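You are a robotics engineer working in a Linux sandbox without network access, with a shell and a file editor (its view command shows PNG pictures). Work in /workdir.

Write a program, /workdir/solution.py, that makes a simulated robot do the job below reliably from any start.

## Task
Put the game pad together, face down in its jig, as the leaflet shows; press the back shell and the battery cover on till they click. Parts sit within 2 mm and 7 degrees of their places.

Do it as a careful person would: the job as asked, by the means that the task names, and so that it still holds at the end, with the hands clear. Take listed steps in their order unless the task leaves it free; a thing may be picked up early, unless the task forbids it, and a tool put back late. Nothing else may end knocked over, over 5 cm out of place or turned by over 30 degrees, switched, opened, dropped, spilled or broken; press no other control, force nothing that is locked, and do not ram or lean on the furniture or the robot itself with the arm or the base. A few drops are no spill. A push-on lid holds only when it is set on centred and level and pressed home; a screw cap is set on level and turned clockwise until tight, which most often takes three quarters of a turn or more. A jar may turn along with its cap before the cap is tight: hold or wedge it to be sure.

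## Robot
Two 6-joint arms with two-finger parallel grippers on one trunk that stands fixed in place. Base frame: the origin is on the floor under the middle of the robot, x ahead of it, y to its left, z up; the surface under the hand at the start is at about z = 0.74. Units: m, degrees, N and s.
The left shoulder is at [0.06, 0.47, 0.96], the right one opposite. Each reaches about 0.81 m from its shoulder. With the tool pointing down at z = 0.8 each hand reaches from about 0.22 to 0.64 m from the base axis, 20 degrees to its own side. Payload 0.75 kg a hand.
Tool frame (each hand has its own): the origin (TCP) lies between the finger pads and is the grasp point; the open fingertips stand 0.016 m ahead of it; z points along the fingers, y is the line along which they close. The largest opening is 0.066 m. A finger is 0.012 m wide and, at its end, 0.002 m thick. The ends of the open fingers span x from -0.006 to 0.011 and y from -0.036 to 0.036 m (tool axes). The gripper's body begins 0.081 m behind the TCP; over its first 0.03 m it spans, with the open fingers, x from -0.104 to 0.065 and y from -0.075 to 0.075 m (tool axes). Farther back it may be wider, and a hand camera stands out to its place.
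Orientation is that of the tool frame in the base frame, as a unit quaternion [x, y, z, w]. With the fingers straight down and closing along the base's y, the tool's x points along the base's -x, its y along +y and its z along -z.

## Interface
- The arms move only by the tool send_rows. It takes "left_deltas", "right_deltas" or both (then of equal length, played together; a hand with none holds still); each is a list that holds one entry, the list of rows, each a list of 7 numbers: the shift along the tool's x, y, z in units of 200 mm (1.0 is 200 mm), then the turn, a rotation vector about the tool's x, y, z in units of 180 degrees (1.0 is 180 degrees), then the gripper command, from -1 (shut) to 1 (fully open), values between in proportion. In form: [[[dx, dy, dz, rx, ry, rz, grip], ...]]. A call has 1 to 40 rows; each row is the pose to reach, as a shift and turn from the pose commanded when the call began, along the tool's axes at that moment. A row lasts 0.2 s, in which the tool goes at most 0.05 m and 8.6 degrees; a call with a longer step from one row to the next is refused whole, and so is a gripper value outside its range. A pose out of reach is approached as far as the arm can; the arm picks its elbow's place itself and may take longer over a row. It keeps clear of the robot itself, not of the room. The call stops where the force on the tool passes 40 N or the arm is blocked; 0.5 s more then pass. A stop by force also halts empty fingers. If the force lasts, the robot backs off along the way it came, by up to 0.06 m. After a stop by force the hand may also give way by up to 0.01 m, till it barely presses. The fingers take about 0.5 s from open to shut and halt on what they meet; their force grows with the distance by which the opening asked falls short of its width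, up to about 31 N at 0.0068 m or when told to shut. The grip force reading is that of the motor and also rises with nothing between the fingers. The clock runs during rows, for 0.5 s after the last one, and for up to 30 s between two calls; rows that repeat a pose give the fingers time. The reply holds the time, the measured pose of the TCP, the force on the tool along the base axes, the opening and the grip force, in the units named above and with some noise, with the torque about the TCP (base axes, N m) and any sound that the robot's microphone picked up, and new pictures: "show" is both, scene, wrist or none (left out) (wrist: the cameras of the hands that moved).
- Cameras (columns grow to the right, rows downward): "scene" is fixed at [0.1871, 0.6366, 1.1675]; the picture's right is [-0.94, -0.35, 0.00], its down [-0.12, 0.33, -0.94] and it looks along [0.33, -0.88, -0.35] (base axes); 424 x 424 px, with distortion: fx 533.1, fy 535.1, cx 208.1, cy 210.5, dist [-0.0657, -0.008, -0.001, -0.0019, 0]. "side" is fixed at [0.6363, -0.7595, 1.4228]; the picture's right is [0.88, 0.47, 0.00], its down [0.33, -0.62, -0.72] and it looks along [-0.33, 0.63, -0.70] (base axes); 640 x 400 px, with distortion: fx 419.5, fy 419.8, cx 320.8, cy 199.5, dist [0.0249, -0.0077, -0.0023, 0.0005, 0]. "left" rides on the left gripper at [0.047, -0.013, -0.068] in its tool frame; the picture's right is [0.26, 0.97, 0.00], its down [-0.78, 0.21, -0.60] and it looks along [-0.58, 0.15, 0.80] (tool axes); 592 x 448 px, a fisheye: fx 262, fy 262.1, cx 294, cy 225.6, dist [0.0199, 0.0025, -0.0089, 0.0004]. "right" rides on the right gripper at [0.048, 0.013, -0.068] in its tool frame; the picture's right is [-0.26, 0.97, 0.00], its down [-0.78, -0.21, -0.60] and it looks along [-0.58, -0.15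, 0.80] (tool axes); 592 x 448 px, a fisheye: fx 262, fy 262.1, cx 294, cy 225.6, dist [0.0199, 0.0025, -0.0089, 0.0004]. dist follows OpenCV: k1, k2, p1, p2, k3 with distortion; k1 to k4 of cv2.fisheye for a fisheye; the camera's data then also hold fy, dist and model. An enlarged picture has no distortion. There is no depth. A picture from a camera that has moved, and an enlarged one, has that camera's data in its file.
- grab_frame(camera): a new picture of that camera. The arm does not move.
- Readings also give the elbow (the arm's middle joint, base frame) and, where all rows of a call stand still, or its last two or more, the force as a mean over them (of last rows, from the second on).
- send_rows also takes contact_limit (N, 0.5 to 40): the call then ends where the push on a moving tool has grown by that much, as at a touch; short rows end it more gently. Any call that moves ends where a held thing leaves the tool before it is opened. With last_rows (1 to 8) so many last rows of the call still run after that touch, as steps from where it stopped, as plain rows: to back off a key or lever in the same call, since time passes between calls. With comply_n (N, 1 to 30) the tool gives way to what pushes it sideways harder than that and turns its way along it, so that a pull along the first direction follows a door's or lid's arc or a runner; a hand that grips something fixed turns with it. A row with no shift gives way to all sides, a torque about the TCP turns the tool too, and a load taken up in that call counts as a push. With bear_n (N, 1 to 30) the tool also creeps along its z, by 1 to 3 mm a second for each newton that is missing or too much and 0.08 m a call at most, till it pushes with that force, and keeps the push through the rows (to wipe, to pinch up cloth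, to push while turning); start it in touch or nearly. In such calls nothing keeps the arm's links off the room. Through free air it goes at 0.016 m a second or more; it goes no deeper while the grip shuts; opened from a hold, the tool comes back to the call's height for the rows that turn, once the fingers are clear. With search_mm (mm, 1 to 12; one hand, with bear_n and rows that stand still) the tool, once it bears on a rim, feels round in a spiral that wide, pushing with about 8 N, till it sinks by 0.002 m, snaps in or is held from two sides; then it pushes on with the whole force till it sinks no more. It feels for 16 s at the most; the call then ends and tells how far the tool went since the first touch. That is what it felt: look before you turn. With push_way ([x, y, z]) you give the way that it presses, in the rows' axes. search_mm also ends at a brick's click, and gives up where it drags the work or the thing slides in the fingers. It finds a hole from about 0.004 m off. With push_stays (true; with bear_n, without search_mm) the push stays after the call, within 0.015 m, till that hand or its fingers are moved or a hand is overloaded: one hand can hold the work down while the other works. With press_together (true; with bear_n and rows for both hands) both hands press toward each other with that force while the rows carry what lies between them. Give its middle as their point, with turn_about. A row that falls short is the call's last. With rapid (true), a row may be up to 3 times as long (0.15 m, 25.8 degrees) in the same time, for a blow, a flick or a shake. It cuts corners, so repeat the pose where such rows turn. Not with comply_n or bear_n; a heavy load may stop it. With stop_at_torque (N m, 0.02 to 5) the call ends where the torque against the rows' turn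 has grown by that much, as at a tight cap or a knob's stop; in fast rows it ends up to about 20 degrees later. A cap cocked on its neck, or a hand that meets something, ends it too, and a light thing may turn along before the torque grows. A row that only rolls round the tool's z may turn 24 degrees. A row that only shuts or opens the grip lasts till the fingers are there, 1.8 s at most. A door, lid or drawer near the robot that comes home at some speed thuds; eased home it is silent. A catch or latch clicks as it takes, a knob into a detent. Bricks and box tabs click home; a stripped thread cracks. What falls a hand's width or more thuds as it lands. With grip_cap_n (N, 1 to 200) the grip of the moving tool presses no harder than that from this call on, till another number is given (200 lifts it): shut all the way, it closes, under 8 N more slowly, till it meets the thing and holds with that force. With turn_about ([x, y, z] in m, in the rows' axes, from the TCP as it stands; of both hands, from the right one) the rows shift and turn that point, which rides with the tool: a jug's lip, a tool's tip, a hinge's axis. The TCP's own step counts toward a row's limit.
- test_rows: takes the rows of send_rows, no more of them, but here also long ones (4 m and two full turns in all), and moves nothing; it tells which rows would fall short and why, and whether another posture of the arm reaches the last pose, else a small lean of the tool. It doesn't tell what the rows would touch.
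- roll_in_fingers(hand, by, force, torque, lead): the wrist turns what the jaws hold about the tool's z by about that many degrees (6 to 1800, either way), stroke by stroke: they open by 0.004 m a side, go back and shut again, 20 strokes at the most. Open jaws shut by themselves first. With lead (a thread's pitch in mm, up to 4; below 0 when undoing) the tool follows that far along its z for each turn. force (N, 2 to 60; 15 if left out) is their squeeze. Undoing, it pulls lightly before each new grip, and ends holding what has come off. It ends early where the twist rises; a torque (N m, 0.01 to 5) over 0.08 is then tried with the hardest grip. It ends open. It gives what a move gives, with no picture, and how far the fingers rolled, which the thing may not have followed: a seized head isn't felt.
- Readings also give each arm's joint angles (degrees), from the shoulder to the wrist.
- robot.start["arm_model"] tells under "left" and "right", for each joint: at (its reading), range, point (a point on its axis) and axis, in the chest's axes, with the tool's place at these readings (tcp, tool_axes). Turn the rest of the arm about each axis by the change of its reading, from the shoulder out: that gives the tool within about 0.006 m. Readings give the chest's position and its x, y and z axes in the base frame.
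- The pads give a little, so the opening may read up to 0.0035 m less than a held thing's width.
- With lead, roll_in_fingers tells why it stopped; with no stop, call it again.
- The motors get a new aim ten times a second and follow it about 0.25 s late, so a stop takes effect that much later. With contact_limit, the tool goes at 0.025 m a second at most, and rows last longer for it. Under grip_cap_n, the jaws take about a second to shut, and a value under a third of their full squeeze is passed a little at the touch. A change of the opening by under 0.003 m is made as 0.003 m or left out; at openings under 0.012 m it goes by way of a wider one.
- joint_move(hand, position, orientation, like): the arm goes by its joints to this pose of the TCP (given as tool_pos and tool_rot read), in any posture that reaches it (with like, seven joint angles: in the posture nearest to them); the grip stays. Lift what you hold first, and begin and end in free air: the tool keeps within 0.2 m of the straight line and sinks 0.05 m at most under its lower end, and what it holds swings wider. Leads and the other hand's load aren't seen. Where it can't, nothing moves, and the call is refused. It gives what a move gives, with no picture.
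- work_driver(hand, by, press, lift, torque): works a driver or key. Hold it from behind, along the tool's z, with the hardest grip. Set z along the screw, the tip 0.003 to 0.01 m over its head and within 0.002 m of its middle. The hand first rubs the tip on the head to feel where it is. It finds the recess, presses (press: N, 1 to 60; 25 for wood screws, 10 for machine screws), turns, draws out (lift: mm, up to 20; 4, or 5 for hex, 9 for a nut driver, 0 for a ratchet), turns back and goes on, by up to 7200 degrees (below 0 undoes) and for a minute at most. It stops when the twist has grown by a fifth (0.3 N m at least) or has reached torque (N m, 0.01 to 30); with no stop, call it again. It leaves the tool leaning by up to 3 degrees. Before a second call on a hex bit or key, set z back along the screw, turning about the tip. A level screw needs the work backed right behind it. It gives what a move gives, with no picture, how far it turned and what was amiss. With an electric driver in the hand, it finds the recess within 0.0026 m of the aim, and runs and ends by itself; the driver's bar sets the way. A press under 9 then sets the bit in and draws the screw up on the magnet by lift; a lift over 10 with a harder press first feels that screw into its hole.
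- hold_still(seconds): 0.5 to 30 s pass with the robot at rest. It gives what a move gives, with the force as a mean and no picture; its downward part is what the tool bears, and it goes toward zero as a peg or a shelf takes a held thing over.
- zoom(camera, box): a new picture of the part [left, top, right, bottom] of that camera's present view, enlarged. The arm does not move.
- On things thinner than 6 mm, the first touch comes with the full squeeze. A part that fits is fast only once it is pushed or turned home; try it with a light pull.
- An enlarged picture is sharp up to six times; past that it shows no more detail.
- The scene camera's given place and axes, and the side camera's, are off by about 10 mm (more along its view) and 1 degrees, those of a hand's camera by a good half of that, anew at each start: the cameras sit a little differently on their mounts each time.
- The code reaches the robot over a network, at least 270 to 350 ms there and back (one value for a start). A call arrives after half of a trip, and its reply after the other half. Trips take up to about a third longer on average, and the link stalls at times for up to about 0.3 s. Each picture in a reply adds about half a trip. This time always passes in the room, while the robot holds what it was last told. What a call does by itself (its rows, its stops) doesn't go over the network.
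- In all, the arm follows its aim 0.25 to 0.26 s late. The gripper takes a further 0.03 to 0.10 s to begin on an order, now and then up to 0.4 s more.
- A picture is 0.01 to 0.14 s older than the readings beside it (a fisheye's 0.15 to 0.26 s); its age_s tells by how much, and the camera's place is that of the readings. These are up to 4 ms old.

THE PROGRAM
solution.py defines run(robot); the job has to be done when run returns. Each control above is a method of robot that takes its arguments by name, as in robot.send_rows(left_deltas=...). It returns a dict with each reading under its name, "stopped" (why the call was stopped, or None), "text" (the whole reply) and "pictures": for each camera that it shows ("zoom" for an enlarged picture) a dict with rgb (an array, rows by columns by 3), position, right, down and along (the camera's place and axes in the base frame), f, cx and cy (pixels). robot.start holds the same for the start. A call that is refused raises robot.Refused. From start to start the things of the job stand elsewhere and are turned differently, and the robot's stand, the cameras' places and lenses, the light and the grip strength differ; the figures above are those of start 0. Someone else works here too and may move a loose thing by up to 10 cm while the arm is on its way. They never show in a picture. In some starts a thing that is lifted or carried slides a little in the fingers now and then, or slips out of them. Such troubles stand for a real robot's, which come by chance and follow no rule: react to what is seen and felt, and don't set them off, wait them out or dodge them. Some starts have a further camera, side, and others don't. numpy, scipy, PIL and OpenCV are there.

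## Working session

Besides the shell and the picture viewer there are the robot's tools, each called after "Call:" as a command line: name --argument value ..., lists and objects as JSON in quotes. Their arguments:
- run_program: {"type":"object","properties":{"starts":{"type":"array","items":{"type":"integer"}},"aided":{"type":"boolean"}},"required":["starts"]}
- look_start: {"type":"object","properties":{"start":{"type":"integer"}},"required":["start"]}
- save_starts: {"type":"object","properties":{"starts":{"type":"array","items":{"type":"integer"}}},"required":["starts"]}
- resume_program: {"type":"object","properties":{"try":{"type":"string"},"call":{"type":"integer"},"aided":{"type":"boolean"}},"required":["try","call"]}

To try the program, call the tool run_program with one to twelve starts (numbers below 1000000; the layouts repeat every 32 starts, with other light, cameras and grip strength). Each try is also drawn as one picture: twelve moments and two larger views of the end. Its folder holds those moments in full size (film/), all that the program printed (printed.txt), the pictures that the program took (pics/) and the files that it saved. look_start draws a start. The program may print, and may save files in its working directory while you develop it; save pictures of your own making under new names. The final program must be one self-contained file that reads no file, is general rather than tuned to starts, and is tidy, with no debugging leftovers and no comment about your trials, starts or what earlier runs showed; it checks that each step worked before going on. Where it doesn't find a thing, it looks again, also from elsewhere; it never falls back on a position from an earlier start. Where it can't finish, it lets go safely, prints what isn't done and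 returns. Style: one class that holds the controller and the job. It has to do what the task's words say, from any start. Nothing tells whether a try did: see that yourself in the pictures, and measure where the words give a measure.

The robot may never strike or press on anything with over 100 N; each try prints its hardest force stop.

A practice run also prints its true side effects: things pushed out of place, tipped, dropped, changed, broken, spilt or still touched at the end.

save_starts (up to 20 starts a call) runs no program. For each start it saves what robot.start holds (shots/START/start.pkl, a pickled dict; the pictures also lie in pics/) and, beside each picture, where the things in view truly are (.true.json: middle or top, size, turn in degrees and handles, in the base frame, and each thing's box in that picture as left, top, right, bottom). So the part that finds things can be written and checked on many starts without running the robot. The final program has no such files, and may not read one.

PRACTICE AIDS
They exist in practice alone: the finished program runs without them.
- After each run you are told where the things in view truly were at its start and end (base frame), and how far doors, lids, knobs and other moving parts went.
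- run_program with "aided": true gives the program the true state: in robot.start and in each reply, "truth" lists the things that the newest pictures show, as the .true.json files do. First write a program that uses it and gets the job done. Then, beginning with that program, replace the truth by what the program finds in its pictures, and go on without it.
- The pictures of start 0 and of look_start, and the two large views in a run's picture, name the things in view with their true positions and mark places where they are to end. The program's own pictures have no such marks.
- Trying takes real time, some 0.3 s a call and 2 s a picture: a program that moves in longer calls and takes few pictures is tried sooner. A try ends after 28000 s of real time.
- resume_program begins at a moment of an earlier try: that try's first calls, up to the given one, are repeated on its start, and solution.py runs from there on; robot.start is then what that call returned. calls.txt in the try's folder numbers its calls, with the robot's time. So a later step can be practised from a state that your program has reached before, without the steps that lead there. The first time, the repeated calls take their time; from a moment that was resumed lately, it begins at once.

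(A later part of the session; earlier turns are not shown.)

```bash
cd /workdir && sed -n 700,1090p core.py
```

```text
            best.tone = min(rim, middle + 0.15)
        return best

    def finger_obstacles(self, view):
        return [(self.fingers(view.opening, margin=0.8), view.arm.tips, True)]

    @staticmethod
    def corners(shape, margin):
        length, width, height = shape.size
        return np.vstack([outline(length + 2 * margin, width + 2 * margin, width / 4 + margin, z, corner_points=3)
                          for z in (-margin / 2, height + margin / 2)])

    # ------------------------------------------------------------------------ finding things on the table

    def top_view(self, view, height):
        """The tints of a wide picture, laid flat on a level at that height above the table."""
        cells = np.moveaxis(np.indices(MAP_SIZE), 0, 2) + MAP_CORNER
        points = apply(inv(self.camera_pose(view.arm, view.q)), np.dstack([cells, np.full(MAP_SIZE, self.table + height)]))
        tints = self.tints(self.sample(view.rgb, self.project(view, points), cv2.BORDER_CONSTANT))
        tints -= view.arm.white.astype(np.float32)
        bare = (np.hypot(tints[..., 0], tints[..., 1]) < 0.04) & (tints[..., 2] > -0.8)
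        coarse = np.float32([np.where(bare, tints[..., 2], 0)[::4, ::4], bare[::4, ::4]])
        total, count = ndimage.gaussian_filter(coarse, (0, 6, 6))
        tints[..., 2] -= cv2.resize(total / (count + 1e-3), MAP_SIZE[::-1])
        return tints

    def detect(self, view, kinds):
        """Patches in a wide picture that have the colour and size of these kinds of part.

        A plausible one also has the expected details and lies on the bare table or on the rest.
        """
        tints = self.top_view(view, 8)
        eye = self.camera_pose(view.arm, view.q)[:3, 3]
        table = self.colour_map(tints, 'table')
        ground, on_table = (np.zeros(MAP_SIZE), True) if self.mat is None else (self.ground_map(None), self.mat.any(1)[:, None])
        found = []
        for kind in kinds:
            shape, colour = SHAPES[KINDS[kind][0]], KINDS[kind][1]
            mask = ndimage.binary_opening((self.colour_map(tints, colour) > 0.5) & on_table, iterations=2)
            for contour in cv2.findContours(mask.astype(np.uint8), cv2.RETR_EXTERNAL, cv2.CHAIN_APPROX_NONE)[0]:
                (column, row), sides, angle = cv2.minAreaRect(contour)
                centre = np.add((row, column), MAP_CORNER)
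                slant = norm(centre - eye[:2]) / (eye[2] - self.table)
                base = min(self.map_value(ground, centre), 40)
                size = (np.sort(sides)[::-1] + 1) * (1 - max(base - 8, 0) / (eye[2] - self.table))
                excess = (size - shape.size[:2]) / (5 + 0.09 * np.array(shape.size[:2]))
                excess /= np.where(excess > 0, 1 + slant, 1)
                fill = cv2.contourArea(contour) / max(sides[0] * sides[1], 1)
                if abs(excess[0]) > 1.3 or not -2.5 < excess[1] < 1.5 or fill < 0.45 or slant > 2:
                    continue
                patch = cv2.drawContours(np.zeros(MAP_SIZE, np.uint8), [contour], 0, 1, -1)
                distance = cv2.distanceTransform(1 - patch, cv2.DIST_L2, 3)
                surround, beyond = (table[(distance > near) & (distance < near + 6)].mean() for near in (4, 28))
                pierced = (norm(np.argwhere(patch > mask) - (row, column), axis=1) > 25).sum() > 25
                light = tints[cv2.erode(patch, np.ones((9, 9))) > 0, 2]
                plausible = np.abs(excess).max() < 1 and fill > 0.6 and {
                    'rubber': len(light) and np.median(light) - light.min() > 0.5, 'board': True,
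                    'front shell': pierced and beyond > 0.45 and surround < 0.65,
                    'back shell': surround > 0.45 and not pierced}.get(kind, surround > 0.45)
                if kind in ('rubber', 'board') and surround < 0.75:
                    base = max(base, REST_HEIGHT)
                seen_at = base + (17 if kind == 'front shell' else 0.55 * shape.size[2])
                centre += (eye[:2] - centre) * (seen_at - 8) / (eye[2] - self.table - 8)
                yaw = 90 - angle if sides[0] > sides[1] else -angle
                found.append(Record(kind=kind, shape=shape, colour=colour, pose=flat(*centre, self.table + base, yaw),
                                    plausible=plausible, doubt=slant + norm(excess) + 3 * (not plausible)))
        return found

    def front_shells(self, views):
        found = [part for view in views for part in self.detect(view, ['front shell']) if part.plausible]
        return sorted(found, key=lambda part: part.doubt)

    @staticmethod
    def same(part, other):
        """Whether two records stand for one thing."""
        return (other.colour == part.colour and (part.kind, other.kind) != ('cover', 'back shell')
                and norm((other.pose - part.pose)[:2, 3]) < 4 + other.shape.size[1] / 2)

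    def unknown_parts(self, views, kinds):
        """What may be parts of these kinds in the wide pictures and is not yet known, the likeliest first."""
        found = []
        for part in sorted((part for view in views for part in self.detect(view, kinds)), key=lambda part: part.doubt):
            known = any(self.same(part, other) for other in self.fitted + self.parts + found)
            if not known and (self.mat is None or self.map_value(self.mat, part.pose[:3, 3])):
                found.append(part)
        return found

    def overviews(self, arm, shift):
        """Wide pictures of the arm's side of the table, from places that are shifted forward and outward."""
        views = []
        for x, y, heading, tilt in [(350, 70, 25, 0), (440, 130, 10, 10), (440, 300, 0, 5), (350, 300, -5, 0)]:
            place = (x + shift[0], arm.side * (y + shift[1]), self.table + 170)
            self.travel(arm, downward(place, -arm.side * heading, tilt), 130)
            views.append(self.photograph(arm))
        if arm.white is None:
            arm.white = self.commonest_tint(self.tints(views[0].rgb)[60:260, 200:400].reshape(-1, 3))
        return views

    def map_clutter(self, views):
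        """Map the work area. What is not bare table stands low within it, and tall beyond the table's borders."""
        bare = np.max([self.colour_map(self.top_view(view, 0), 'table') for view in views], axis=0) > 0.5
        bare = ndimage.binary_opening(bare, iterations=3) | self.footprint(apply(self.shell.pose, outline(220, 105, 5, 0)))
        whole = bare.copy()
        for part in self.parts:
            raised = part.pose[2, 3] > self.table + 4
            patch = self.footprint(apply(part.pose, self.corners(part.shape, 35 if raised else 14)))
            whole |= patch & (part.shape.size[0] > 40)
            bare |= patch & (not raised)
        labels = ndimage.label(whole)[0]
        whole = ndimage.binary_fill_holes(labels == np.bincount(labels[whole]).argmax())
        distances = norm(np.moveaxis(np.indices(MAP_SIZE), 0, 2) + MAP_CORNER - self.shell.pose[:2, 3], axis=2)
        low = ndimage.binary_opening(whole & ~bare, iterations=4)
        near_edge = np.flatnonzero(whole.sum(1) > 300)[0]
        whole[:near_edge + 20] = whole[near_edge + 20]
        self.mat = ndimage.binary_erosion(whole, iterations=10) & (distances < WORK_RADIUS)
        self.mat[:near_edge] = False
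        labels = ndimage.label(self.mat)[0]
        self.mat = labels == np.bincount(labels[self.mat]).argmax()
        whole[:near_edge + 20] = True
        self.clutter = np.clip(2.5 * ndimage.distance_transform_edt(~whole), (REST_HEIGHT - 2) * low, 130)

    def survey(self, views):
        """Note the loose parts and the clutter round the jig. Returns whether all the parts were seen."""
        self.parts, self.mat = [], None
        off_jig = self.height_map(None, 3) == 0
        self.parts = [part for part in self.unknown_parts(views, list(KINDS)[1:])
                      if part.plausible and self.map_value(off_jig, part.pose[:3, 3])]
        self.map_clutter(views)
        self.parts = [part for part in self.parts if self.map_value(self.mat, part.pose[:3, 3])]
        return not Counter(task.kind for task in STEPS) - Counter(part.kind for part in self.parts)

    # ------------------------------------------------------------------------ calibration

    def measure_fingers(self, arm):
        """Find the fingertips in the camera's frame, which also tells where the camera truly sits."""
        self.set_grip(arm, 30)
        shape = Record(size=(30, 30, 1), solids=self.fingers(arm.opening, length=45), marks=[], creases=[])
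        ends = np.array([(x, y, z) for x in (-9, 9) for y in (-27, 27) for z in (6, -14)])
        results = []
        for x, y in [(400, 170), (340, 90), (420, 60), (330, 230)]:
            self.travel(arm, downward((x, arm.side * y, self.table + 110), -arm.side * 50, 0), 110)
            view = self.photograph(arm, apply(self.hand_pose(arm), ends))
            results += [self.fit(view, shape, 'dark', flat(z=depth) @ arm.tips, spread(9, 9, 9, 0.8, 0.8)) for depth in (0, 12, -12)]
            best = max(results, key=lambda result: result.support)
            if best.match > 0.95:
                break
        if best.match < FAIR_MATCH:
            raise RuntimeError(f'the {arm.name} camera does not get a clear view of its fingers')
        arm.mount, arm.tips = arm.mount @ arm.tips @ inv(best.pose), best.pose
        self.set_grip(arm, FULL_OPENING)

    def viewpoints(self, arm):
        """Hand poses, varied in heading and tilt, from which the camera sees the front shell."""
        centre = apply(self.shell.pose, np.array([0, 0, 17]))
        azimuth = np.degrees(self.bearings(arm, self.shell.pose)[0])
        camera = inv(arm.tips)
        ray = camera[:3, :3] @ (0, -0.28, 0.96)
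        poses = []
        for turn, tilts, nearest in [(0, (25, 35, 45), 170), (45, (10, 25, 40), 190), (25, (35, 45), 280),
                                     (-25, (40, 45), 200), (-45, (10, 25, 40), 190), (0, (0, 10, 20, 30), 200)]:
            options = [downward(centre, azimuth + turn, tilt) @ pose(-camera[:3, 3] - distance * ray)
                       for tilt in tilts for distance in range(nearest, nearest + 150, 25)]
            poses += [hand for hand in options if self.strain(arm, hand) < 8 and hand[0, 3] > 240][:1]
        return poses

    def solve_calibration(self):
        """Fit the errors of both arms, and the front shell's place, to all sightings of that shell."""
        doubts = np.tile(np.r_[np.radians([1, 1.2, 1.2, 2.5, 2, 3]), 1.5, 1.5, 1.5, np.radians([0.4] * 3)], 2)
        noise = np.repeat([0.5, np.radians(0.15)], 3)

        def residuals(values):
            errors, shell = dict(zip(('left', 'right'), values[:24].reshape(2, 12))), flat(*values[24:])
            misses = [difference(shell, self.camera_pose(arm, q, errors[arm.name]) @ seen) / noise
                      for arm, q, seen in self.sightings]
            return np.r_[np.ravel(misses), values[:24] / doubts, (values[26] - TABLE_HEIGHT) / 3]

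        shell = self.shell.pose
        start = np.r_[self.arms[0].errors, self.arms[1].errors, shell[:3, 3], np.degrees(np.arctan2(shell[1, 0], shell[0, 0]))]
        values = least_squares(residuals, start, x_scale=np.r_[doubts, 5, 5, 5, 1], loss='soft_l1', f_scale=2).x
        self.arms[0].errors, self.arms[1].errors = values[:24].reshape(2, 12)
        self.shell.pose, self.table = flat(*values[24:]), values[26]

    def calibrate(self, arm):
        """Learn the arm's errors by looking at the front shell from several sides."""
        count, shell = 0, self.shell
        near, far = spread(5, 5, 5, 1.5, 2), spread(20, 20, 25, 4, 5)
        for hand in self.viewpoints(arm) * 2:
            self.travel(arm, hand, 90)
            guess = shell.pose if count else (self.front_shells([self.photograph(arm)]) + [shell])[0].pose
            view = self.photograph(arm, apply(guess, self.corners(shell.shape, 15)))
            camera = self.camera_pose(arm, view.q)
            results = (self.fit(view, shell.shape, 'teal', inv(camera) @ guess @ flat(z=rise, yaw=turn), doubt,
                                self.finger_obstacles(view), (0, 180))
                       for doubt, rise, turn in [(near, 0, 0), (far, 0, 0), (far, 0, 180), (far, -15, 0), (far, 15, 180)])
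            result = next((result for result in results if result.match > 0.8), None)
            if result:
                if not self.sightings:
                    shell.pose = camera @ result.pose
                self.sightings.append((arm, view.q, result.pose))
                self.solve_calibration()
                count += 1
                if count == 6:
                    break
        if count < 3:
            raise RuntimeError(f'the {arm.name} camera does not get a clear view of the front shell')

    def prepare(self):
        """Look over the table, calibrate both arms and find the parts."""
        views = []
        for arm in self.arms:
            self.take_aim(arm)
            self.park(arm)
        for shift in VIEW_SHIFTS:
            for arm in self.arms:
                self.clear_way(arm)
                views += self.overviews(arm, shift)
                if shift is VIEW_SHIFTS[0]:
                    self.measure_fingers(arm)
            shells = self.front_shells(views)
            if shells:
                break
        else:
            raise RuntimeError('the front shell is not to be seen')
        self.shell = shells[0]
        for arm in self.arms:
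            self.clear_way(arm)
            self.calibrate(arm)
        if not self.survey(views):
            for arm in self.arms:
                self.clear_way(arm)
                views += self.overviews(arm, VIEW_SHIFTS[1])
            self.survey(views)

    # ------------------------------------------------------------------------ planning

    @staticmethod
    def map_cells(points):
        return np.clip(np.rint(points[..., :2] - MAP_CORNER).astype(int), 0, np.subtract(MAP_SIZE, 1))

    def map_value(self, layer, points):
        cells = self.map_cells(points)
        return layer[cells[..., 0], cells[..., 1]]

    def footprint(self, points):
        """The map's cells under the convex body round some points."""
        hull = cv2.convexHull(self.map_cells(points)[:, ::-1].astype(np.int32))
        return cv2.fillConvexPoly(np.zeros(MAP_SIZE, np.uint8), hull, 1) > 0

    def height_map(self, without, margin):
        """How high the jig and the parts but one stand above the table, widened by the margin."""
        heights = np.zeros(MAP_SIZE, np.float32)
        bodies = [apply(self.shell.pose, points) for points in JIG]
        others = [apply(part.pose, body.points) for part in self.fitted + self.parts if part is not without
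                  for body in part.shape.solids]
        for index, points in enumerate(bodies + others):
            layer = self.footprint(points)
            top = points[:, 2].max() - self.table
            heights[layer] = top if index < len(bodies) else np.maximum(heights[layer], top)
        return cv2.dilate(heights, disc(margin))

    def ground_map(self, without):
        """How high a part would lie that has fallen there."""
        return np.maximum(self.height_map(without, 0), self.clutter)

    def needed_lift(self, heights, hands, closed, opened, load=()):
        """How much higher the hand and the points of its load would have to be to touch nothing, between two openings."""
        back, across = np.reshape(np.meshgrid([0, 3, 7, 12, 20, 35, 60], np.linspace(0, 1, 5)), (2, -1))
        x = 5 + 0.194 * back - across * (10 + 0.536 * back)
        fingers = [(x, side * (opened / 2 + 1.5 + 0.46 * back), -back) for side in (1, -1)]
        fingers += [(x[back == 0], np.full(5, side * closed / 2), np.zeros(5)) for side in (1, -1)]
        body = [(x, y, z) for x in (-104, -50, 0, 65) for y in (-75, -35, 0, 35, 75) for z in (-97, -160, -240)]
        body += [(60, y, -80) for y in (-25, 0, 25)] + list(load)
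        points = np.einsum('...ij,nj->...ni', hands[..., :3, :3], np.vstack([np.hstack(fingers).T, body])) + hands[..., None, :3, 3]
        return (self.map_value(heights, points) + self.table - points[..., 2]).max(-1)

    @staticmethod
    def grips(kind):
        """The ways to hold a part: the hand's pose in the part's frame, and what speaks against each."""
        force, levels, sides = GRIPS[KINDS[kind][0]]
        grips = []
        for level in levels:
            for heading, width, shift in sides:
                for tilt in range(0, 45, 5):
                    ahead = shift - 5 + 0.12 * tilt + 5 * np.cos(np.radians(tilt))
                    hand = flat(yaw=heading) @ downward((ahead, 0, level + 5 * np.sin(np.radians(tilt))), 0, tilt)
                    cost = ((tilt - 10) / 15) ** 2 + (shift / 20) ** 2 + 3 * (level != levels[0]) + 8 * (width < 12)
                    grips.append(Record(hand=hand, width=width, level=level, force=force, cost=cost))
        return grips

    def crowding(self, part, hands, widths, gap, limit):
        """What speaks against hand poses for want of room; infinite if they need a lift over the limit."""
        widths = np.broadcast_to(widths, hands.shape[:-2])
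        costs = np.zeros(widths.shape)
        maps = [self.height_map(part, margin) for margin in (1, 3, 6)] + [self.clutter]
        for width in np.unique(widths):
            chosen = widths == width
            tight, near, wide, tall = (self.needed_lift(heights, hands[chosen], width, min(width + gap, FULL_OPENING)).clip(0)
                                       for heights in maps)
            costs[chosen] = np.where(tight > limit, np.inf, 0.5 * tight + 0.4 * near + 0.15 * wide + 0.3 * (tall - 2).clip(0))
        return costs

    def spare_places(self, part):
        """Poses on the bare table where the part can be laid down to be gripped anew."""
        free = ndimage.distance_transform_edt(self.mat & (self.height_map(part, 0) + self.clutter < 1))
        turns = [0] if part.shape is SHAPES['button'] else ALL_ROUND
        places = [flat(x, y, self.table, yaw) for x in range(270, 500, 20) for y in range(-280, 300, 20)
                  if self.map_value(free, np.array([x, y])) > part.shape.size[1] * 0.7 + 20 for yaw in turns]
        places = np.array(places).reshape(-1, 4, 4)
        rims = np.einsum('pij,nj->pni', places[:, :3, :3], outline(*part.shape.size[:2], 1, 0)) + places[:, None, :3, 3]
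        return places[self.map_value(free, rims).min(1) > 12]

    def seats(self, task):
        return np.array([task.seat @ flat(yaw=turn) for turn in task.turns])

    def plan(self, part, task):
        """The best arm and grip for the part, and a spare place to take it to if it cannot go straight to its seat."""
        if lean(part.pose) > TOPPLED:
            return self.plan_righting(part)
        grips = self.grips(part.kind)
        hands, costs, widths, levels = (np.array([getattr(grip, name) for grip in grips]) for name in ('hand', 'cost', 'width', 'level'))
        raised = part.pose[2, 3] > self.table + 4
        picks = flat(z=0 if raised else self.table - part.pose[2, 3]) @ part.pose @ hands
        puts = self.base_of(task).pose @ self.seats(task)[:, None] @ hands
        pick_costs = costs + self.crowding(part, picks, widths, PICK_GAP, 1.5) + 30 * (raised & (levels == 0))
        put_costs = self.crowding(part, puts, widths, RELEASE_GAP, task.entry - 2.5)
        picking = np.array([pick_costs + self.strain(arm, picks) for arm in self.arms])
        putting = np.array([(put_costs + self.strain(arm, puts)).min(0) for arm in self.arms])
        direct = picking + putting
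        arm, grip = np.unravel_index(direct.argmin(), direct.shape)
        best = Record(cost=direct.min(), arm=self.arms[arm], grip=grips[grip], spare=None)
        if best.cost > RELAY_COST:
            places = self.spare_places(part)
            resting = np.array([self.strain(arm, places[:, None] @ hands) for arm in self.arms])
            first = resting + picking[:, None]
            second = resting + np.where(levels < 0, np.inf, costs + putting)[:, None]
            totals = first.min((0, 2), initial=np.inf) + second.min((0, 2), initial=np.inf) + RELAY_COST
            if totals.min(initial=np.inf) < best.cost:
                place = totals.argmin()
                arm, grip = np.unravel_index(first[:, place].argmin(), picking.shape)
                best = Record(cost=totals.min(), arm=self.arms[arm], grip=grips[grip], spare=places[place])
        return best if np.isfinite(best.cost) else None

    def toppled_grips(self, part):
        """The ways to hold a part that is not upright: hand poses, widths and what speaks against each."""
        shape, heights = part.shape, self.height_map(part, 1)
        round_part = shape.size[0] == shape.size[1]
        axis = np.cross(part.pose[:3, 2], (0, 0, 1)) if round_part else part.pose[:3, 0]
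        centre, grips = apply(part.pose, np.array([0, 0, 0.65 * shape.size[2]])), []
        for turn in range(0, 360, 30):
            heading = np.degrees(np.arctan2(axis[1], axis[0])) + turn
            hands = np.array([downward(centre, heading, tilt) @ flat(z=2) for tilt in RIGHTING_TILTS])
            width = round(np.ptp(surface(shape, part.pose) @ hands[0, :3, 1]))
            lifts = (self.needed_lift(heights, hands, width, width + PICK_GAP) + 1).clip(0)
            askew = turn % 90 > 0 and not (round_part and lean(part.pose) > 160)
            grips += [(flat(z=lift) @ hand, width, lift + 70 * askew)
                      for hand, lift in zip(hands, lifts) if lift < 7 and width < FULL_OPENING - PICK_GAP]
        return grips

    def plan_righting(self, part):
        """A plan to turn a toppled part upright and to lay it down so.

        The wrist swings farthest sideways. Where it cannot right the part at once, it lays it on
        its side with its top pointing that way.
        """
        grips = self.toppled_grips(part)
        if not grips:
            return None
        picks, widths, costs = map(np.array, zip(*grips))
        pick_costs = costs + self.crowding(part, picks, widths, PICK_GAP, 1.5)
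        spots = np.unique(self.spare_places(part)[:, :3, 3], axis=0)[::4] + (0, 0, 7)
        puts = np.array([downward((0, 0, 0), heading, tilt) for heading in range(-150, 180, 30) for tilt in RIGHTING_TILTS])
        puts = np.concatenate([pose(spot) @ puts for spot in spots])
        put_costs = self.crowding(part, puts, widths.max(), RELEASE_GAP, 0) + norm((puts - part.pose)[:, :2, 3], axis=1) / 200
        tops = np.einsum('pij,kj->pki', puts[:, :3, :3], (inv(picks) @ part.pose)[:, :3, 2])
        leans, facing = np.degrees(np.arccos(tops[..., 2].clip(-1, 1))), np.arctan2(tops[..., 1], tops[..., 0])
        settled = np.select([leans < 15, leans < 115], [0, 80], 180)
        plans = []
        for arm in self.arms:
            distance = norm(puts[:, :2, 3] - arm.shoulder[:2], axis=1)[:, None]
            awkward = 15 * np.cos(facing - self.bearings(arm, puts)[0][:, None]) ** 2 + 15 * ramp(distance, 450, 600)
            totals = ((settled + np.abs(leans - settled)) / 2 + awkward * (settled > 0)
                      + pick_costs + self.strain(arm, picks) + (put_costs + self.strain(arm, puts))[:, None])
            put, pick = np.unravel_index(totals.argmin(), totals.shape)
            grip = Record(hand=inv(part.pose) @ picks[pick], width=widths[pick], level=None, force=GRIPS[KINDS[part.kind][0]][0])
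            place = puts[put] @ inv(grip.hand)
            place[2, 3] += self.table - surface(part.shape, place)[:, 2].min()
            plans.append(Record(cost=totals.min(), arm=arm, grip=grip, spare=place))
        best = min(plans, key=lambda plan: plan.cost)
        return best if np.isfinite(best.cost) else None

    def best_seat(self, arm, part, task):
```

```bash
cd /workdir && sed -n 1090,1508p core.py
```

```text
    def best_seat(self, arm, part, task):
        """The turn of the seat that suits the part as it sits in the hand, or None if none does."""
        seats = self.seats(task)
        hands = self.base_of(task).pose @ seats @ inv(arm.held)
        costs = self.crowding(part, hands, arm.width, RELEASE_GAP, task.entry - 2) + self.strain(arm, hands, 12)
        return seats[costs.argmin()] if np.isfinite(costs.min()) else None

    def base_of(self, task):
        return next(part for part in [self.shell, *self.fitted] if part.kind == task.base)

    # ------------------------------------------------------------------------ close looks

    def cross_turn(self, view, placed, obstacles, doubt):
        """By how many degrees to turn the key so that the cross under its disc lies on sharp edges."""
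        image = cv2.GaussianBlur(np.sqrt(view.rgb / view.rgb.mean() * 30000), (0, 0), 1.2).mean(2)
        turns, scores = np.arange(-45, 45), []
        for turn in turns:
            points, pixels, normals, _ = self.visible_edges(view, SHAPES['key'], placed @ flat(yaw=turn), obstacles)
            low = points[:, 2] < 7.5
            scores.append(0)
            if low.any():
                levels = self.sample(image, pixels[low, None] + np.c_[-4:5:2] * normals[low, None])
                sharpness = np.abs(levels @ (0, -1, 0, 1, 0)) - np.abs(levels @ (-1, 1, 0, -1, 1))
                scores[-1] = (np.sqrt(sharpness.clip(0, 9)) - 1).sum()
        return turns[np.argmax(scores - np.minimum(np.radians(turns) ** 2 / doubt / 2, 8))]

    def surroundings(self, part, camera):
        """The bodies that may hide a part, with their poses in the camera's frame."""
        others = [other for other in [self.shell, *self.fitted, *self.parts]
                  if other is not part and norm(other.pose[:3, 3] - part.pose[:3, 3]) < 150]
        obstacles = [(other.shape.solids, inv(camera) @ other.pose, False) for other in others]
        if part is not self.shell:
            obstacles.append(([FLOOR], inv(camera) @ self.shell.pose, False))
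        return obstacles

    def close_up(self, arm, part, margin):
        return self.photograph(arm, apply(part.pose, self.corners(part.shape, margin)))

    def sight(self, view, part, guess, doubt, turns=(0,)):
        """Fit a part to a picture. The guess and the result's pose are in the base frame."""
        camera = self.camera_pose(view.arm, view.q)
        obstacles = self.finger_obstacles(view) + self.surroundings(part, camera)
        result = self.fit(view, part.shape, part.colour, inv(camera) @ guess, doubt, obstacles, turns)
        if part.kind == 'direction key' and doubt[5, 5] > np.radians(2.5) ** 2 and result.tone > 0.3:
            turned = result.pose @ flat(yaw=self.cross_turn(view, result.pose, obstacles, doubt[5, 5]))
            result = self.fit(view, part.shape, part.colour, turned, spread(0.5, 0.5, 0.5, 0.3, 0.5), obstacles)
        result.pose = camera @ result.pose
        result.good, result.fair = (result.match > least and result.tone > 0.4 for least in (GOOD_MATCH, FAIR_MATCH))
        return result

    def sight_base(self, view, task):
        """The pose of what a step's part goes onto, as this picture has it."""
        base = self.base_of(task)
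        result = self.sight(view, base, base.pose, spread(0.7, 0.7, 0.7, 0.2, 0.25))
        return result.pose if result.match > 0.6 else base.pose

    def sight_held(self, arm, part, margin=5):
        """Look how the part sits in the hand. Returns the picture, or None if the part is not seen there."""
        part.pose = self.hand_pose(arm) @ arm.held
        if not max(arm.width - 9, 6) < arm.opening < arm.width + 3:
            return None
        view = self.close_up(arm, part, margin)
        hand, best = self.hand_pose(arm), None
        for shift, pivot in [(0, 0), (3, 0), (0, 15), (0, -15), (6, 0), (0, 30), (0, -30)]:
            held = step((0, 0, shift, 0, np.radians(pivot), 0)) @ arm.held
            result = self.sight(view, part, hand @ held, carry_spread(spread(1.5, 0.5, 1.5, 2, 2, pitch=4), held))
            if best is None or result.match > best.match + 0.08 and result.support > best.support + 8:
                best = result
            if best.match > 0.88:
                break
        if best.match > FAIR_MATCH:
            part.pose, arm.held = best.pose, inv(hand) @ best.pose
            return view

    # ------------------------------------------------------------------------ finding a part

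    def easiest_hand(self, point, tilt, arms):
        """The arm and hand pose that reach a point most easily, with about that tilt."""
        options = [(arm, downward(point, heading, leaning), ((leaning - tilt) / 15) ** 2 + (arm is not self.busy))
                   for arm in arms for heading in range(-90, 91, 15) for leaning in range(0, 45, 5)]
        return min(options, key=lambda option: self.strain(*option[:2]) + option[2])[:2]

    def resting_place(self, ground, shape, place):
        """The pose in which a shape would lie on the ground under a level place: on the lowest plane that clears it."""
        points = apply(place, np.mgrid[-0.5:0.5:15j, -0.5:0.5:9j, 0:1].reshape(3, -1).T * shape.size)
        offsets = np.c_[points[:, :2] - place[:2, 3], np.ones(len(points))]
        rise_x, rise_y, height = linprog((0, 0, 1), -offsets, -self.map_value(ground, points), bounds=(None, None)).x
        slope = rotation(np.arctan([rise_y, -rise_x, 0]).clip(-0.5, 0.5))
        return pose((*place[:2, 3], self.table + height), slope @ place[:3, :3])

    def search_pose(self, view, part):
        """Fit a part that may have fallen and may lie in any way near its supposed place."""
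        shape, points, ground = part.shape, surface(part.shape, part.pose), self.ground_map(part)
        middle = flat(*(points.min(0) + points.max(0))[:2] / 2, 0, np.degrees(np.arctan2(*part.pose[1::-1, 0])))
        uneven = ground[self.footprint(apply(part.pose, self.corners(shape, 8)))].max() > 2
        doubt, results = spread(4, 4, 4, 10, 12) if uneven else spread(4, 4, 1, 1.5, 12), []
        for shift in [(0, 0), *DIAMOND * (0.25 + shape.size[1] / 45)]:
            place = self.resting_place(ground, shape, middle @ flat(*shift))
            results += [self.sight(view, part, place @ flat(yaw=yaw) @ posture, carry_spread(doubt, posture))
                        for posture in postures(shape)[:3 if part.kind in TOPPLING else 1]
                        for yaw in range(0, 360, 30 if shape.size[0] < 20 and 45 < lean(posture) < 135 else 90)]
            best = max(results, key=lambda result: (result.good, result.fair, result.support))
            if best.good or not uneven or max(result.tone for result in results) < 0.3:
                break
        return best

    def look_closely(self, arm, hand, part):
        """Fit a part to a picture that is taken from above that hand pose."""
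        self.clear_way(arm)
        arm.grip = FULL_OPENING
        lift = self.needed_lift(self.ground_map(part), hand, FULL_OPENING, FULL_OPENING) + 15
        self.travel(arm, flat(z=max(lift, 35 + part.shape.size[0] / 4)) @ hand)
        view = self.close_up(arm, part, 12)
        turns = {'rubber': (0, 90), 'board': (0, 180)}.get(part.kind, (0,))
        result = self.sight(view, part, part.pose, spread(4, 4, 1, 0.4, 45 if part.kind == 'direction key' else 6), turns)
        if not result.good or result.match < 0.95:
            other = self.search_pose(view, part)
            if (other.good, other.fair, other.support) > (result.good, result.fair, 1.1 * result.support + 4):
                result = other
        return result

    def examine(self, part, task, visits):
        """Go to a part that was seen from afar and find its exact pose. Returns whether it is there.

        A doubtful match calls for a look from another side. Each further look asks a little less.
        """
        plan = self.plan(part, task) if lean(part.pose) < TOPPLED and not visits else None
        arm, hand = (plan.arm, part.pose @ plan.grip.hand) if plan else self.easiest_hand(part.pose[:3, 3], 10, self.arms)
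        for looks in (visits, visits + 1):
            if not np.isfinite(self.strain(arm, hand)):
                break
            result = self.look_closely(arm, hand, part)
            taken = any(other.colour == part.colour and norm((other.pose - result.pose)[:3, 3]) < 5
                        for other in [self.shell, *self.fitted])
            if taken or not result.fair or surface(part.shape, result.pose)[:, 2].min() < self.table - 4:
                break
            part.pose = result.pose
            if result.match > max(GOOD_MATCH - 0.04 * looks, FAIR_MATCH + 0.09 * (not part.plausible)):
                return True
            arm, hand = self.easiest_hand(part.pose[:3, 3], 30 if lean(hand) > 160 else 0, self.arms)
        return False

    def candidates(self, kind):
        """Where a part of that kind may lie, the likeliest first. It looks round ever more widely."""
        known = [part for part in self.parts if part.kind == kind]
        yield from known[:1]
        yield from self.unknown_parts([self.look_down(self.busy)], [kind])[:2]
        for shift in VIEW_SHIFTS:
            for arm in sorted(self.arms, key=lambda arm: arm is not self.busy):
                self.clear_way(arm)
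                yield from self.unknown_parts(self.overviews(arm, shift), [kind])[:3]
            yield from known[1:]
            known = []

    def locate(self, task):
        """Find a loose part for the step, and put it first among the known ones."""
        tried = []
        for part in self.candidates(task.kind):
            self.forget(part)
            visits = sum(norm(part.pose[:2, 3] - place) < 10 for place in tried)
            tried.append(part.pose[:2, 3])
            with suppress(Unreachable):
                if visits < 3 and self.examine(part, task, visits):
                    self.parts = [part] + [other for other in self.parts if not self.same(part, other)]
                    return part
        raise RuntimeError(f'no {task.kind} is to be found')

    def forget(self, part):
        self.parts = [other for other in self.parts if other is not part]

    def look_down(self, arm):
        """Rise from where the hand is and take a wide picture."""
        arm.grip = FULL_OPENING
        self.travel(arm, self.easiest_hand((*self.hand_pose(arm)[:2, 3], self.table + 130), 5, [arm])[1], 130)
        return self.photograph(arm)

    # ------------------------------------------------------------------------ handling

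    def clear_way(self, arm):
        self.busy = arm
        for other in self.arms:
            if other is not arm and other.side * self.hand_pose(other)[1, 3] < 300:
                self.park(other)

    def align(self, arm, goal, points, across, upright):
        """Nudge the hand until the points that ride with it are where the goal pose has them."""
        carried = apply(inv(goal), points)
        for attempt in range(8):
            errors = apply(self.hand_pose(arm), carried) - points
            slack = 1 + attempt / 7
            if abs(errors[:, 2].mean()) > upright * slack:
                self.creep(arm, goal, points.mean(0), [SHOULDER, *WRIST])
            elif norm(errors[:, :2], axis=1).max() > across * slack:
                self.creep(arm, goal, points.mean(0), WRIST)
            else:
                break

    def pick_up(self, part, plan):
        """Grip the part and lift it. Returns whether it is in the hand."""
        arm, grip = plan.arm, plan.grip
        self.clear_way(arm)
        arm.grip = min(grip.width + PICK_GAP, FULL_OPENING)
        goal = part.pose @ grip.hand
        self.travel(arm, flat(z=surface(part.shape, part.pose)[:, 2].max() + 4 - lowest_tip(goal)) @ goal)
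        result = self.sight(self.close_up(arm, part, 6), part, part.pose, spread(1.5, 1.5, 1, 0.4, 1.5 + 2 * (part.kind == 'direction key')))
        if not result.fair:
            return False
        part.pose = result.pose
        goal = part.pose @ grip.hand
        self.move(arm, goal, pace=4)
        self.align(arm, goal, goal[None, :3, 3], 1.0, 0.9)
        if grip.level == 0:
            self.creep(arm, flat(z=-1.5) @ goal, goal[:3, 3] - (0, 0, 1.5), [SHOULDER, *WRIST], touching=True)
        arm.held, arm.width = inv(self.hand_pose(arm)) @ part.pose, grip.width
        arm.held[1, 3] = inv(grip.hand)[1, 3]
        self.set_grip(arm, 0, grip_cap_n=grip.force)
        self.clicked = False
        self.move(arm, flat(z=15) @ self.hand_pose(arm), pace=6)
        return self.sight_held(arm, part) is not None

    def carry(self, arm, part, goal):
        """Take the held part to a hand pose, low over what lies between, so that it would not fall far."""
        here = self.hand_pose(arm)
        hands = np.array([here, *self.line(arm, here, goal, 22)])
        ground = cv2.dilate(self.ground_map(part).clip(6).astype(np.float32), disc(20))
        grid = np.mgrid[-0.5:0.5:7j, -0.5:0.5:3j, 0:1:2j].reshape(3, -1).T * part.shape.size
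        lifts = self.needed_lift(ground, hands, arm.width, arm.width, apply(arm.held, grid))
        heights = np.minimum(hands[:, 2, 3] + lifts + 12, self.table + CROSSING)
        hands[:, 2, 3] = ndimage.uniform_filter1d(ndimage.maximum_filter1d(heights, 3), 3)
        try:
            self.move(arm, *hands, goal)
        except Unreachable:
            self.travel(arm, goal)

    def release(self, arm):
        arm.grip = min(arm.width + RELEASE_GAP, FULL_OPENING)
        self.send(arm, [arm.aim] * 3)
        self.move(arm, flat(z=22) @ self.hand_pose(arm), pace=6)

    def lay_down(self, arm, part, place):
        """Lay the held part on the table, unless it is lost on the way."""
        self.carry(arm, part, flat(z=8) @ place @ inv(arm.held))
        carried = arm.held
        if self.sight_held(arm, part) is None and arm.opening < 6:
            return
        if not np.isfinite(self.strain(arm, place @ inv(arm.held), 15)):
            place = place @ inv(carried) @ arm.held
            place[2, 3] += self.table - surface(part.shape, place)[:, 2].min()
        goal = place @ inv(arm.held)
        lift = max(0, self.needed_lift(self.height_map(part, 0), goal, arm.width, arm.width))
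        self.move(arm, flat(z=lift - 0.5) @ goal, pace=3, touching=True)
        part.pose = place
        self.release(arm)

    def put_back(self, arm, part):
        """Lay down what the hand still holds. If it has lost the part, suppose that to lie below it."""
        if arm.grip > 0:
            return
        self.send(arm, [arm.aim] * 4)
        if arm.opening > 6:
            places = self.spare_places(part)
            hands = places @ inv(arm.held)
            costs = (self.strain(arm, hands, 12) + self.crowding(part, hands, arm.width, RELEASE_GAP, 20)
                     + norm(places[:, :3, 3] - part.pose[:3, 3], axis=1) / 100)
            self.lay_down(arm, part, places[costs.argmin()])
        if arm.grip == 0:
            part.pose[2, 3] = self.table + np.median(self.ground_map(part)[self.footprint(surface(part.shape, part.pose))])

    def insert(self, arm, part, task):
        """Carry the held part to its seat and probe till it engages. Returns the seat if it has."""
        ends = np.array([(side * 0.4 * part.shape.size[0], 0, 0) for side in (1, -1)])
        seat, drift = None, np.zeros(2)
        for attempt in range(10):
            if seat is None:
                seat = self.best_seat(arm, part, task)
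                if seat is None:
                    return None
                self.carry(arm, part, flat(z=task.entry + 7) @ self.base_of(task).pose @ seat @ inv(arm.held))
            view = self.sight_held(arm, part, 20)
            if view is None:
                return None
            target = self.sight_base(view, task) @ seat
            goal = target @ inv(arm.held)
            lift = max(0, self.needed_lift(self.height_map(part, 0), goal, arm.width, min(arm.width + RELEASE_GAP, FULL_OPENING)))
            if lift > task.entry - 2 or not np.isfinite(self.strain(arm, goal, 15)):
                seat = None
                continue
            mouth, probe = flat(z=task.entry + 2), flat(z=max(lift, task.entry - 3))
            if norm(difference(self.hand_pose(arm), goal)[3:]) > np.radians(1.5):
                self.move(arm, flat(z=task.entry + 5) @ goal, pace=5)
            self.align(arm, mouth @ goal, apply(mouth @ target, ends), 0.55, 1.0)
            self.creep(arm, probe @ goal, (probe @ target)[:3, 3], [SHOULDER, *WRIST], True, min(2.5 * attempt, 4), drift)
            *aside, height = (self.hand_pose(arm) @ arm.held - target)[:3, 3]
            drift = np.clip(drift + np.multiply(aside, 0.7 if attempt else 1.3), -4, 4)
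            if height < task.entry - 1.2:
                if height > lift + 1.5:
                    self.move(arm, flat(z=lift + 0.3) @ goal, pace=2, touching=True)
                self.sight_held(arm, part)
                if apply(inv(target) @ part.pose, ends)[:, 2].max() < task.entry - 1:
                    return seat
            self.move(arm, flat(z=task.entry + 6) @ goal, pace=5)

    def press(self, spot, force=None):
        """Press down on a spot with shut fingers: with that force, or else lightly. Returns the arm.

        The shoulder is the softest joint, so the force is upright when the aim swings round the shoulder.
        """
        arm, hand = self.easiest_hand(spot, 0, self.arms)
        hand = hand @ flat(-3 * min(1, (180 - lean(hand)) / 10))
        hand = flat(z=spot[2] - lowest_tip(hand)) @ hand
        self.clear_way(arm)
        arm.grip = 0
        self.travel(arm, flat(z=8) @ hand)
        over = flat(z=2.5) @ hand
        self.align(arm, over, over[None, :3, 3], 1.2, 1.2)
        if force:
            outward = (spot - arm.shoulder) / norm(spot - arm.shoulder)
            way = outward * outward[2] - (0, 0, 1)
            self.send(arm, [arm.aim] * 16, bear_n=force, push_way=(way / norm(way) @ arm.aim[:3, :3]).tolist())
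            self.take_aim(arm)
        else:
            self.creep(arm, flat(z=-3) @ hand, hand[:3, 3] - (0, 0, 3), [SHOULDER, *WRIST], touching=True)
        self.move(arm, flat(z=12) @ self.hand_pose(arm), pace=10, touching=True)
        arm.grip = FULL_OPENING
        self.move(arm, flat(z=25) @ hand)
        return arm

    def seating(self, arm, part, task, seat):
        """Look at a part that was let go. Returns its pose relative to the seat, or None if it is not there."""
        view = self.close_up(arm, part, 20)
        target = self.sight_base(view, task) @ seat
        result, other = (self.sight(view, part, guess, spread(0.7, 0.7, 0.8, 2, 1.5)) for guess in (target, part.pose))
        if (other.good, other.support) > (result.good, result.support + 4):
            result = other
        offset = inv(target) @ result.pose
        if result.fair and norm(offset[:2, 3]) < 2.5:
            part.pose = result.pose
            return offset

    def settle(self, arm, part, task, seat):
        """Check that the part that was let go lies in its seat, and press it home. Returns whether it is in."""
        spots = np.array(PRESS_SPOTS[KINDS[part.kind][0]], float)
        for attempt in range(6):
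            offset = self.seating(arm, part, task, seat)
            if offset is None or not task.clicks and norm(offset[:2, 3]) > 1.5 and lean(offset) > 6 and attempt:
                return False
            rises = (apply(offset, spots) - spots)[:, 2]
            latched = self.clicked or not task.clicks
            if latched and rises.max() < 1.3 + 0.3 * attempt and lean(offset) < 5 + 0.7 * attempt:
                return True
            spot = spots[0 if not latched and rises.max() < rises[0] + 1 else rises.argmax()]
            arm = self.press(apply(part.pose, spot), None if latched else min(22 + 3 * attempt, 30))
        return False

    def bring(self, part, task):
        """Take the part one stage toward its seat. Returns the seat if the part was let go in it."""
        plan = self.plan(part, task)
        if plan is None:
            self.forget(part)
            return None
        with suppress(Unreachable, self.robot.Refused):
            if self.pick_up(part, plan):
                if plan.spare is not None:
                    self.lay_down(plan.arm, part, plan.spare)
                elif (seat := self.insert(plan.arm, part, task)) is not None:
                    self.release(plan.arm)
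                    return seat
        self.put_back(plan.arm, part)

    def taken_seat(self, part, task):
        """The seat in which the part lies already, or None."""
        for seat in self.seats(task):
            offset = difference(self.base_of(task).pose @ seat, part.pose)
            if norm(offset[:2]) < 2 and offset[2] < task.entry - 1 and norm(offset[3:]) < np.radians(9):
                return seat

    def install(self, task):
        """Do one step of the leaflet."""
        seat = None
        for _ in range(12):
            with suppress(Unreachable):
                part = self.locate(task)
                seat = self.taken_seat(part, task) if seat is None else None
                if seat is None:
                    seat = self.bring(part, task)
                if seat is not None and self.settle(self.busy, part, task, seat):
                    self.forget(part)
                    part.pose = self.base_of(task).pose @ seat
                    self.fitted.append(part)
                    return
        raise RuntimeError(f'the {task.kind} cannot be brought into its place')

    def withdraw(self, arm):
        """Let go of what the hand still holds, close above the ground, and take the hand clear."""
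        with suppress(Unreachable, self.robot.Refused):
            if arm.grip == 0 and arm.opening > 6:
                hand = self.hand_pose(arm)
                lift = self.needed_lift(self.ground_map(None), hand, arm.width, arm.width)
                self.move(arm, flat(z=min(0, lift + 10)) @ hand, pace=6, touching=True)
                self.release(arm)
        with suppress(Unreachable, self.robot.Refused):
            arm.grip = FULL_OPENING
            self.park(arm)

    def assemble(self):
        """Do the whole job, or as much of it as can be done."""
        try:
            self.prepare()
            for task in STEPS:
                self.install(task)
            print('The game pad is assembled.')
        except (RuntimeError, self.robot.Refused) as trouble:
            print(f'Stopped, as {trouble}. Not fitted:', ', '.join(task.kind for task in STEPS[len(self.fitted):]))
        for arm in self.arms:
            self.withdraw(arm)


def run(robot):
    GamePadAssembler(robot).assemble()
```

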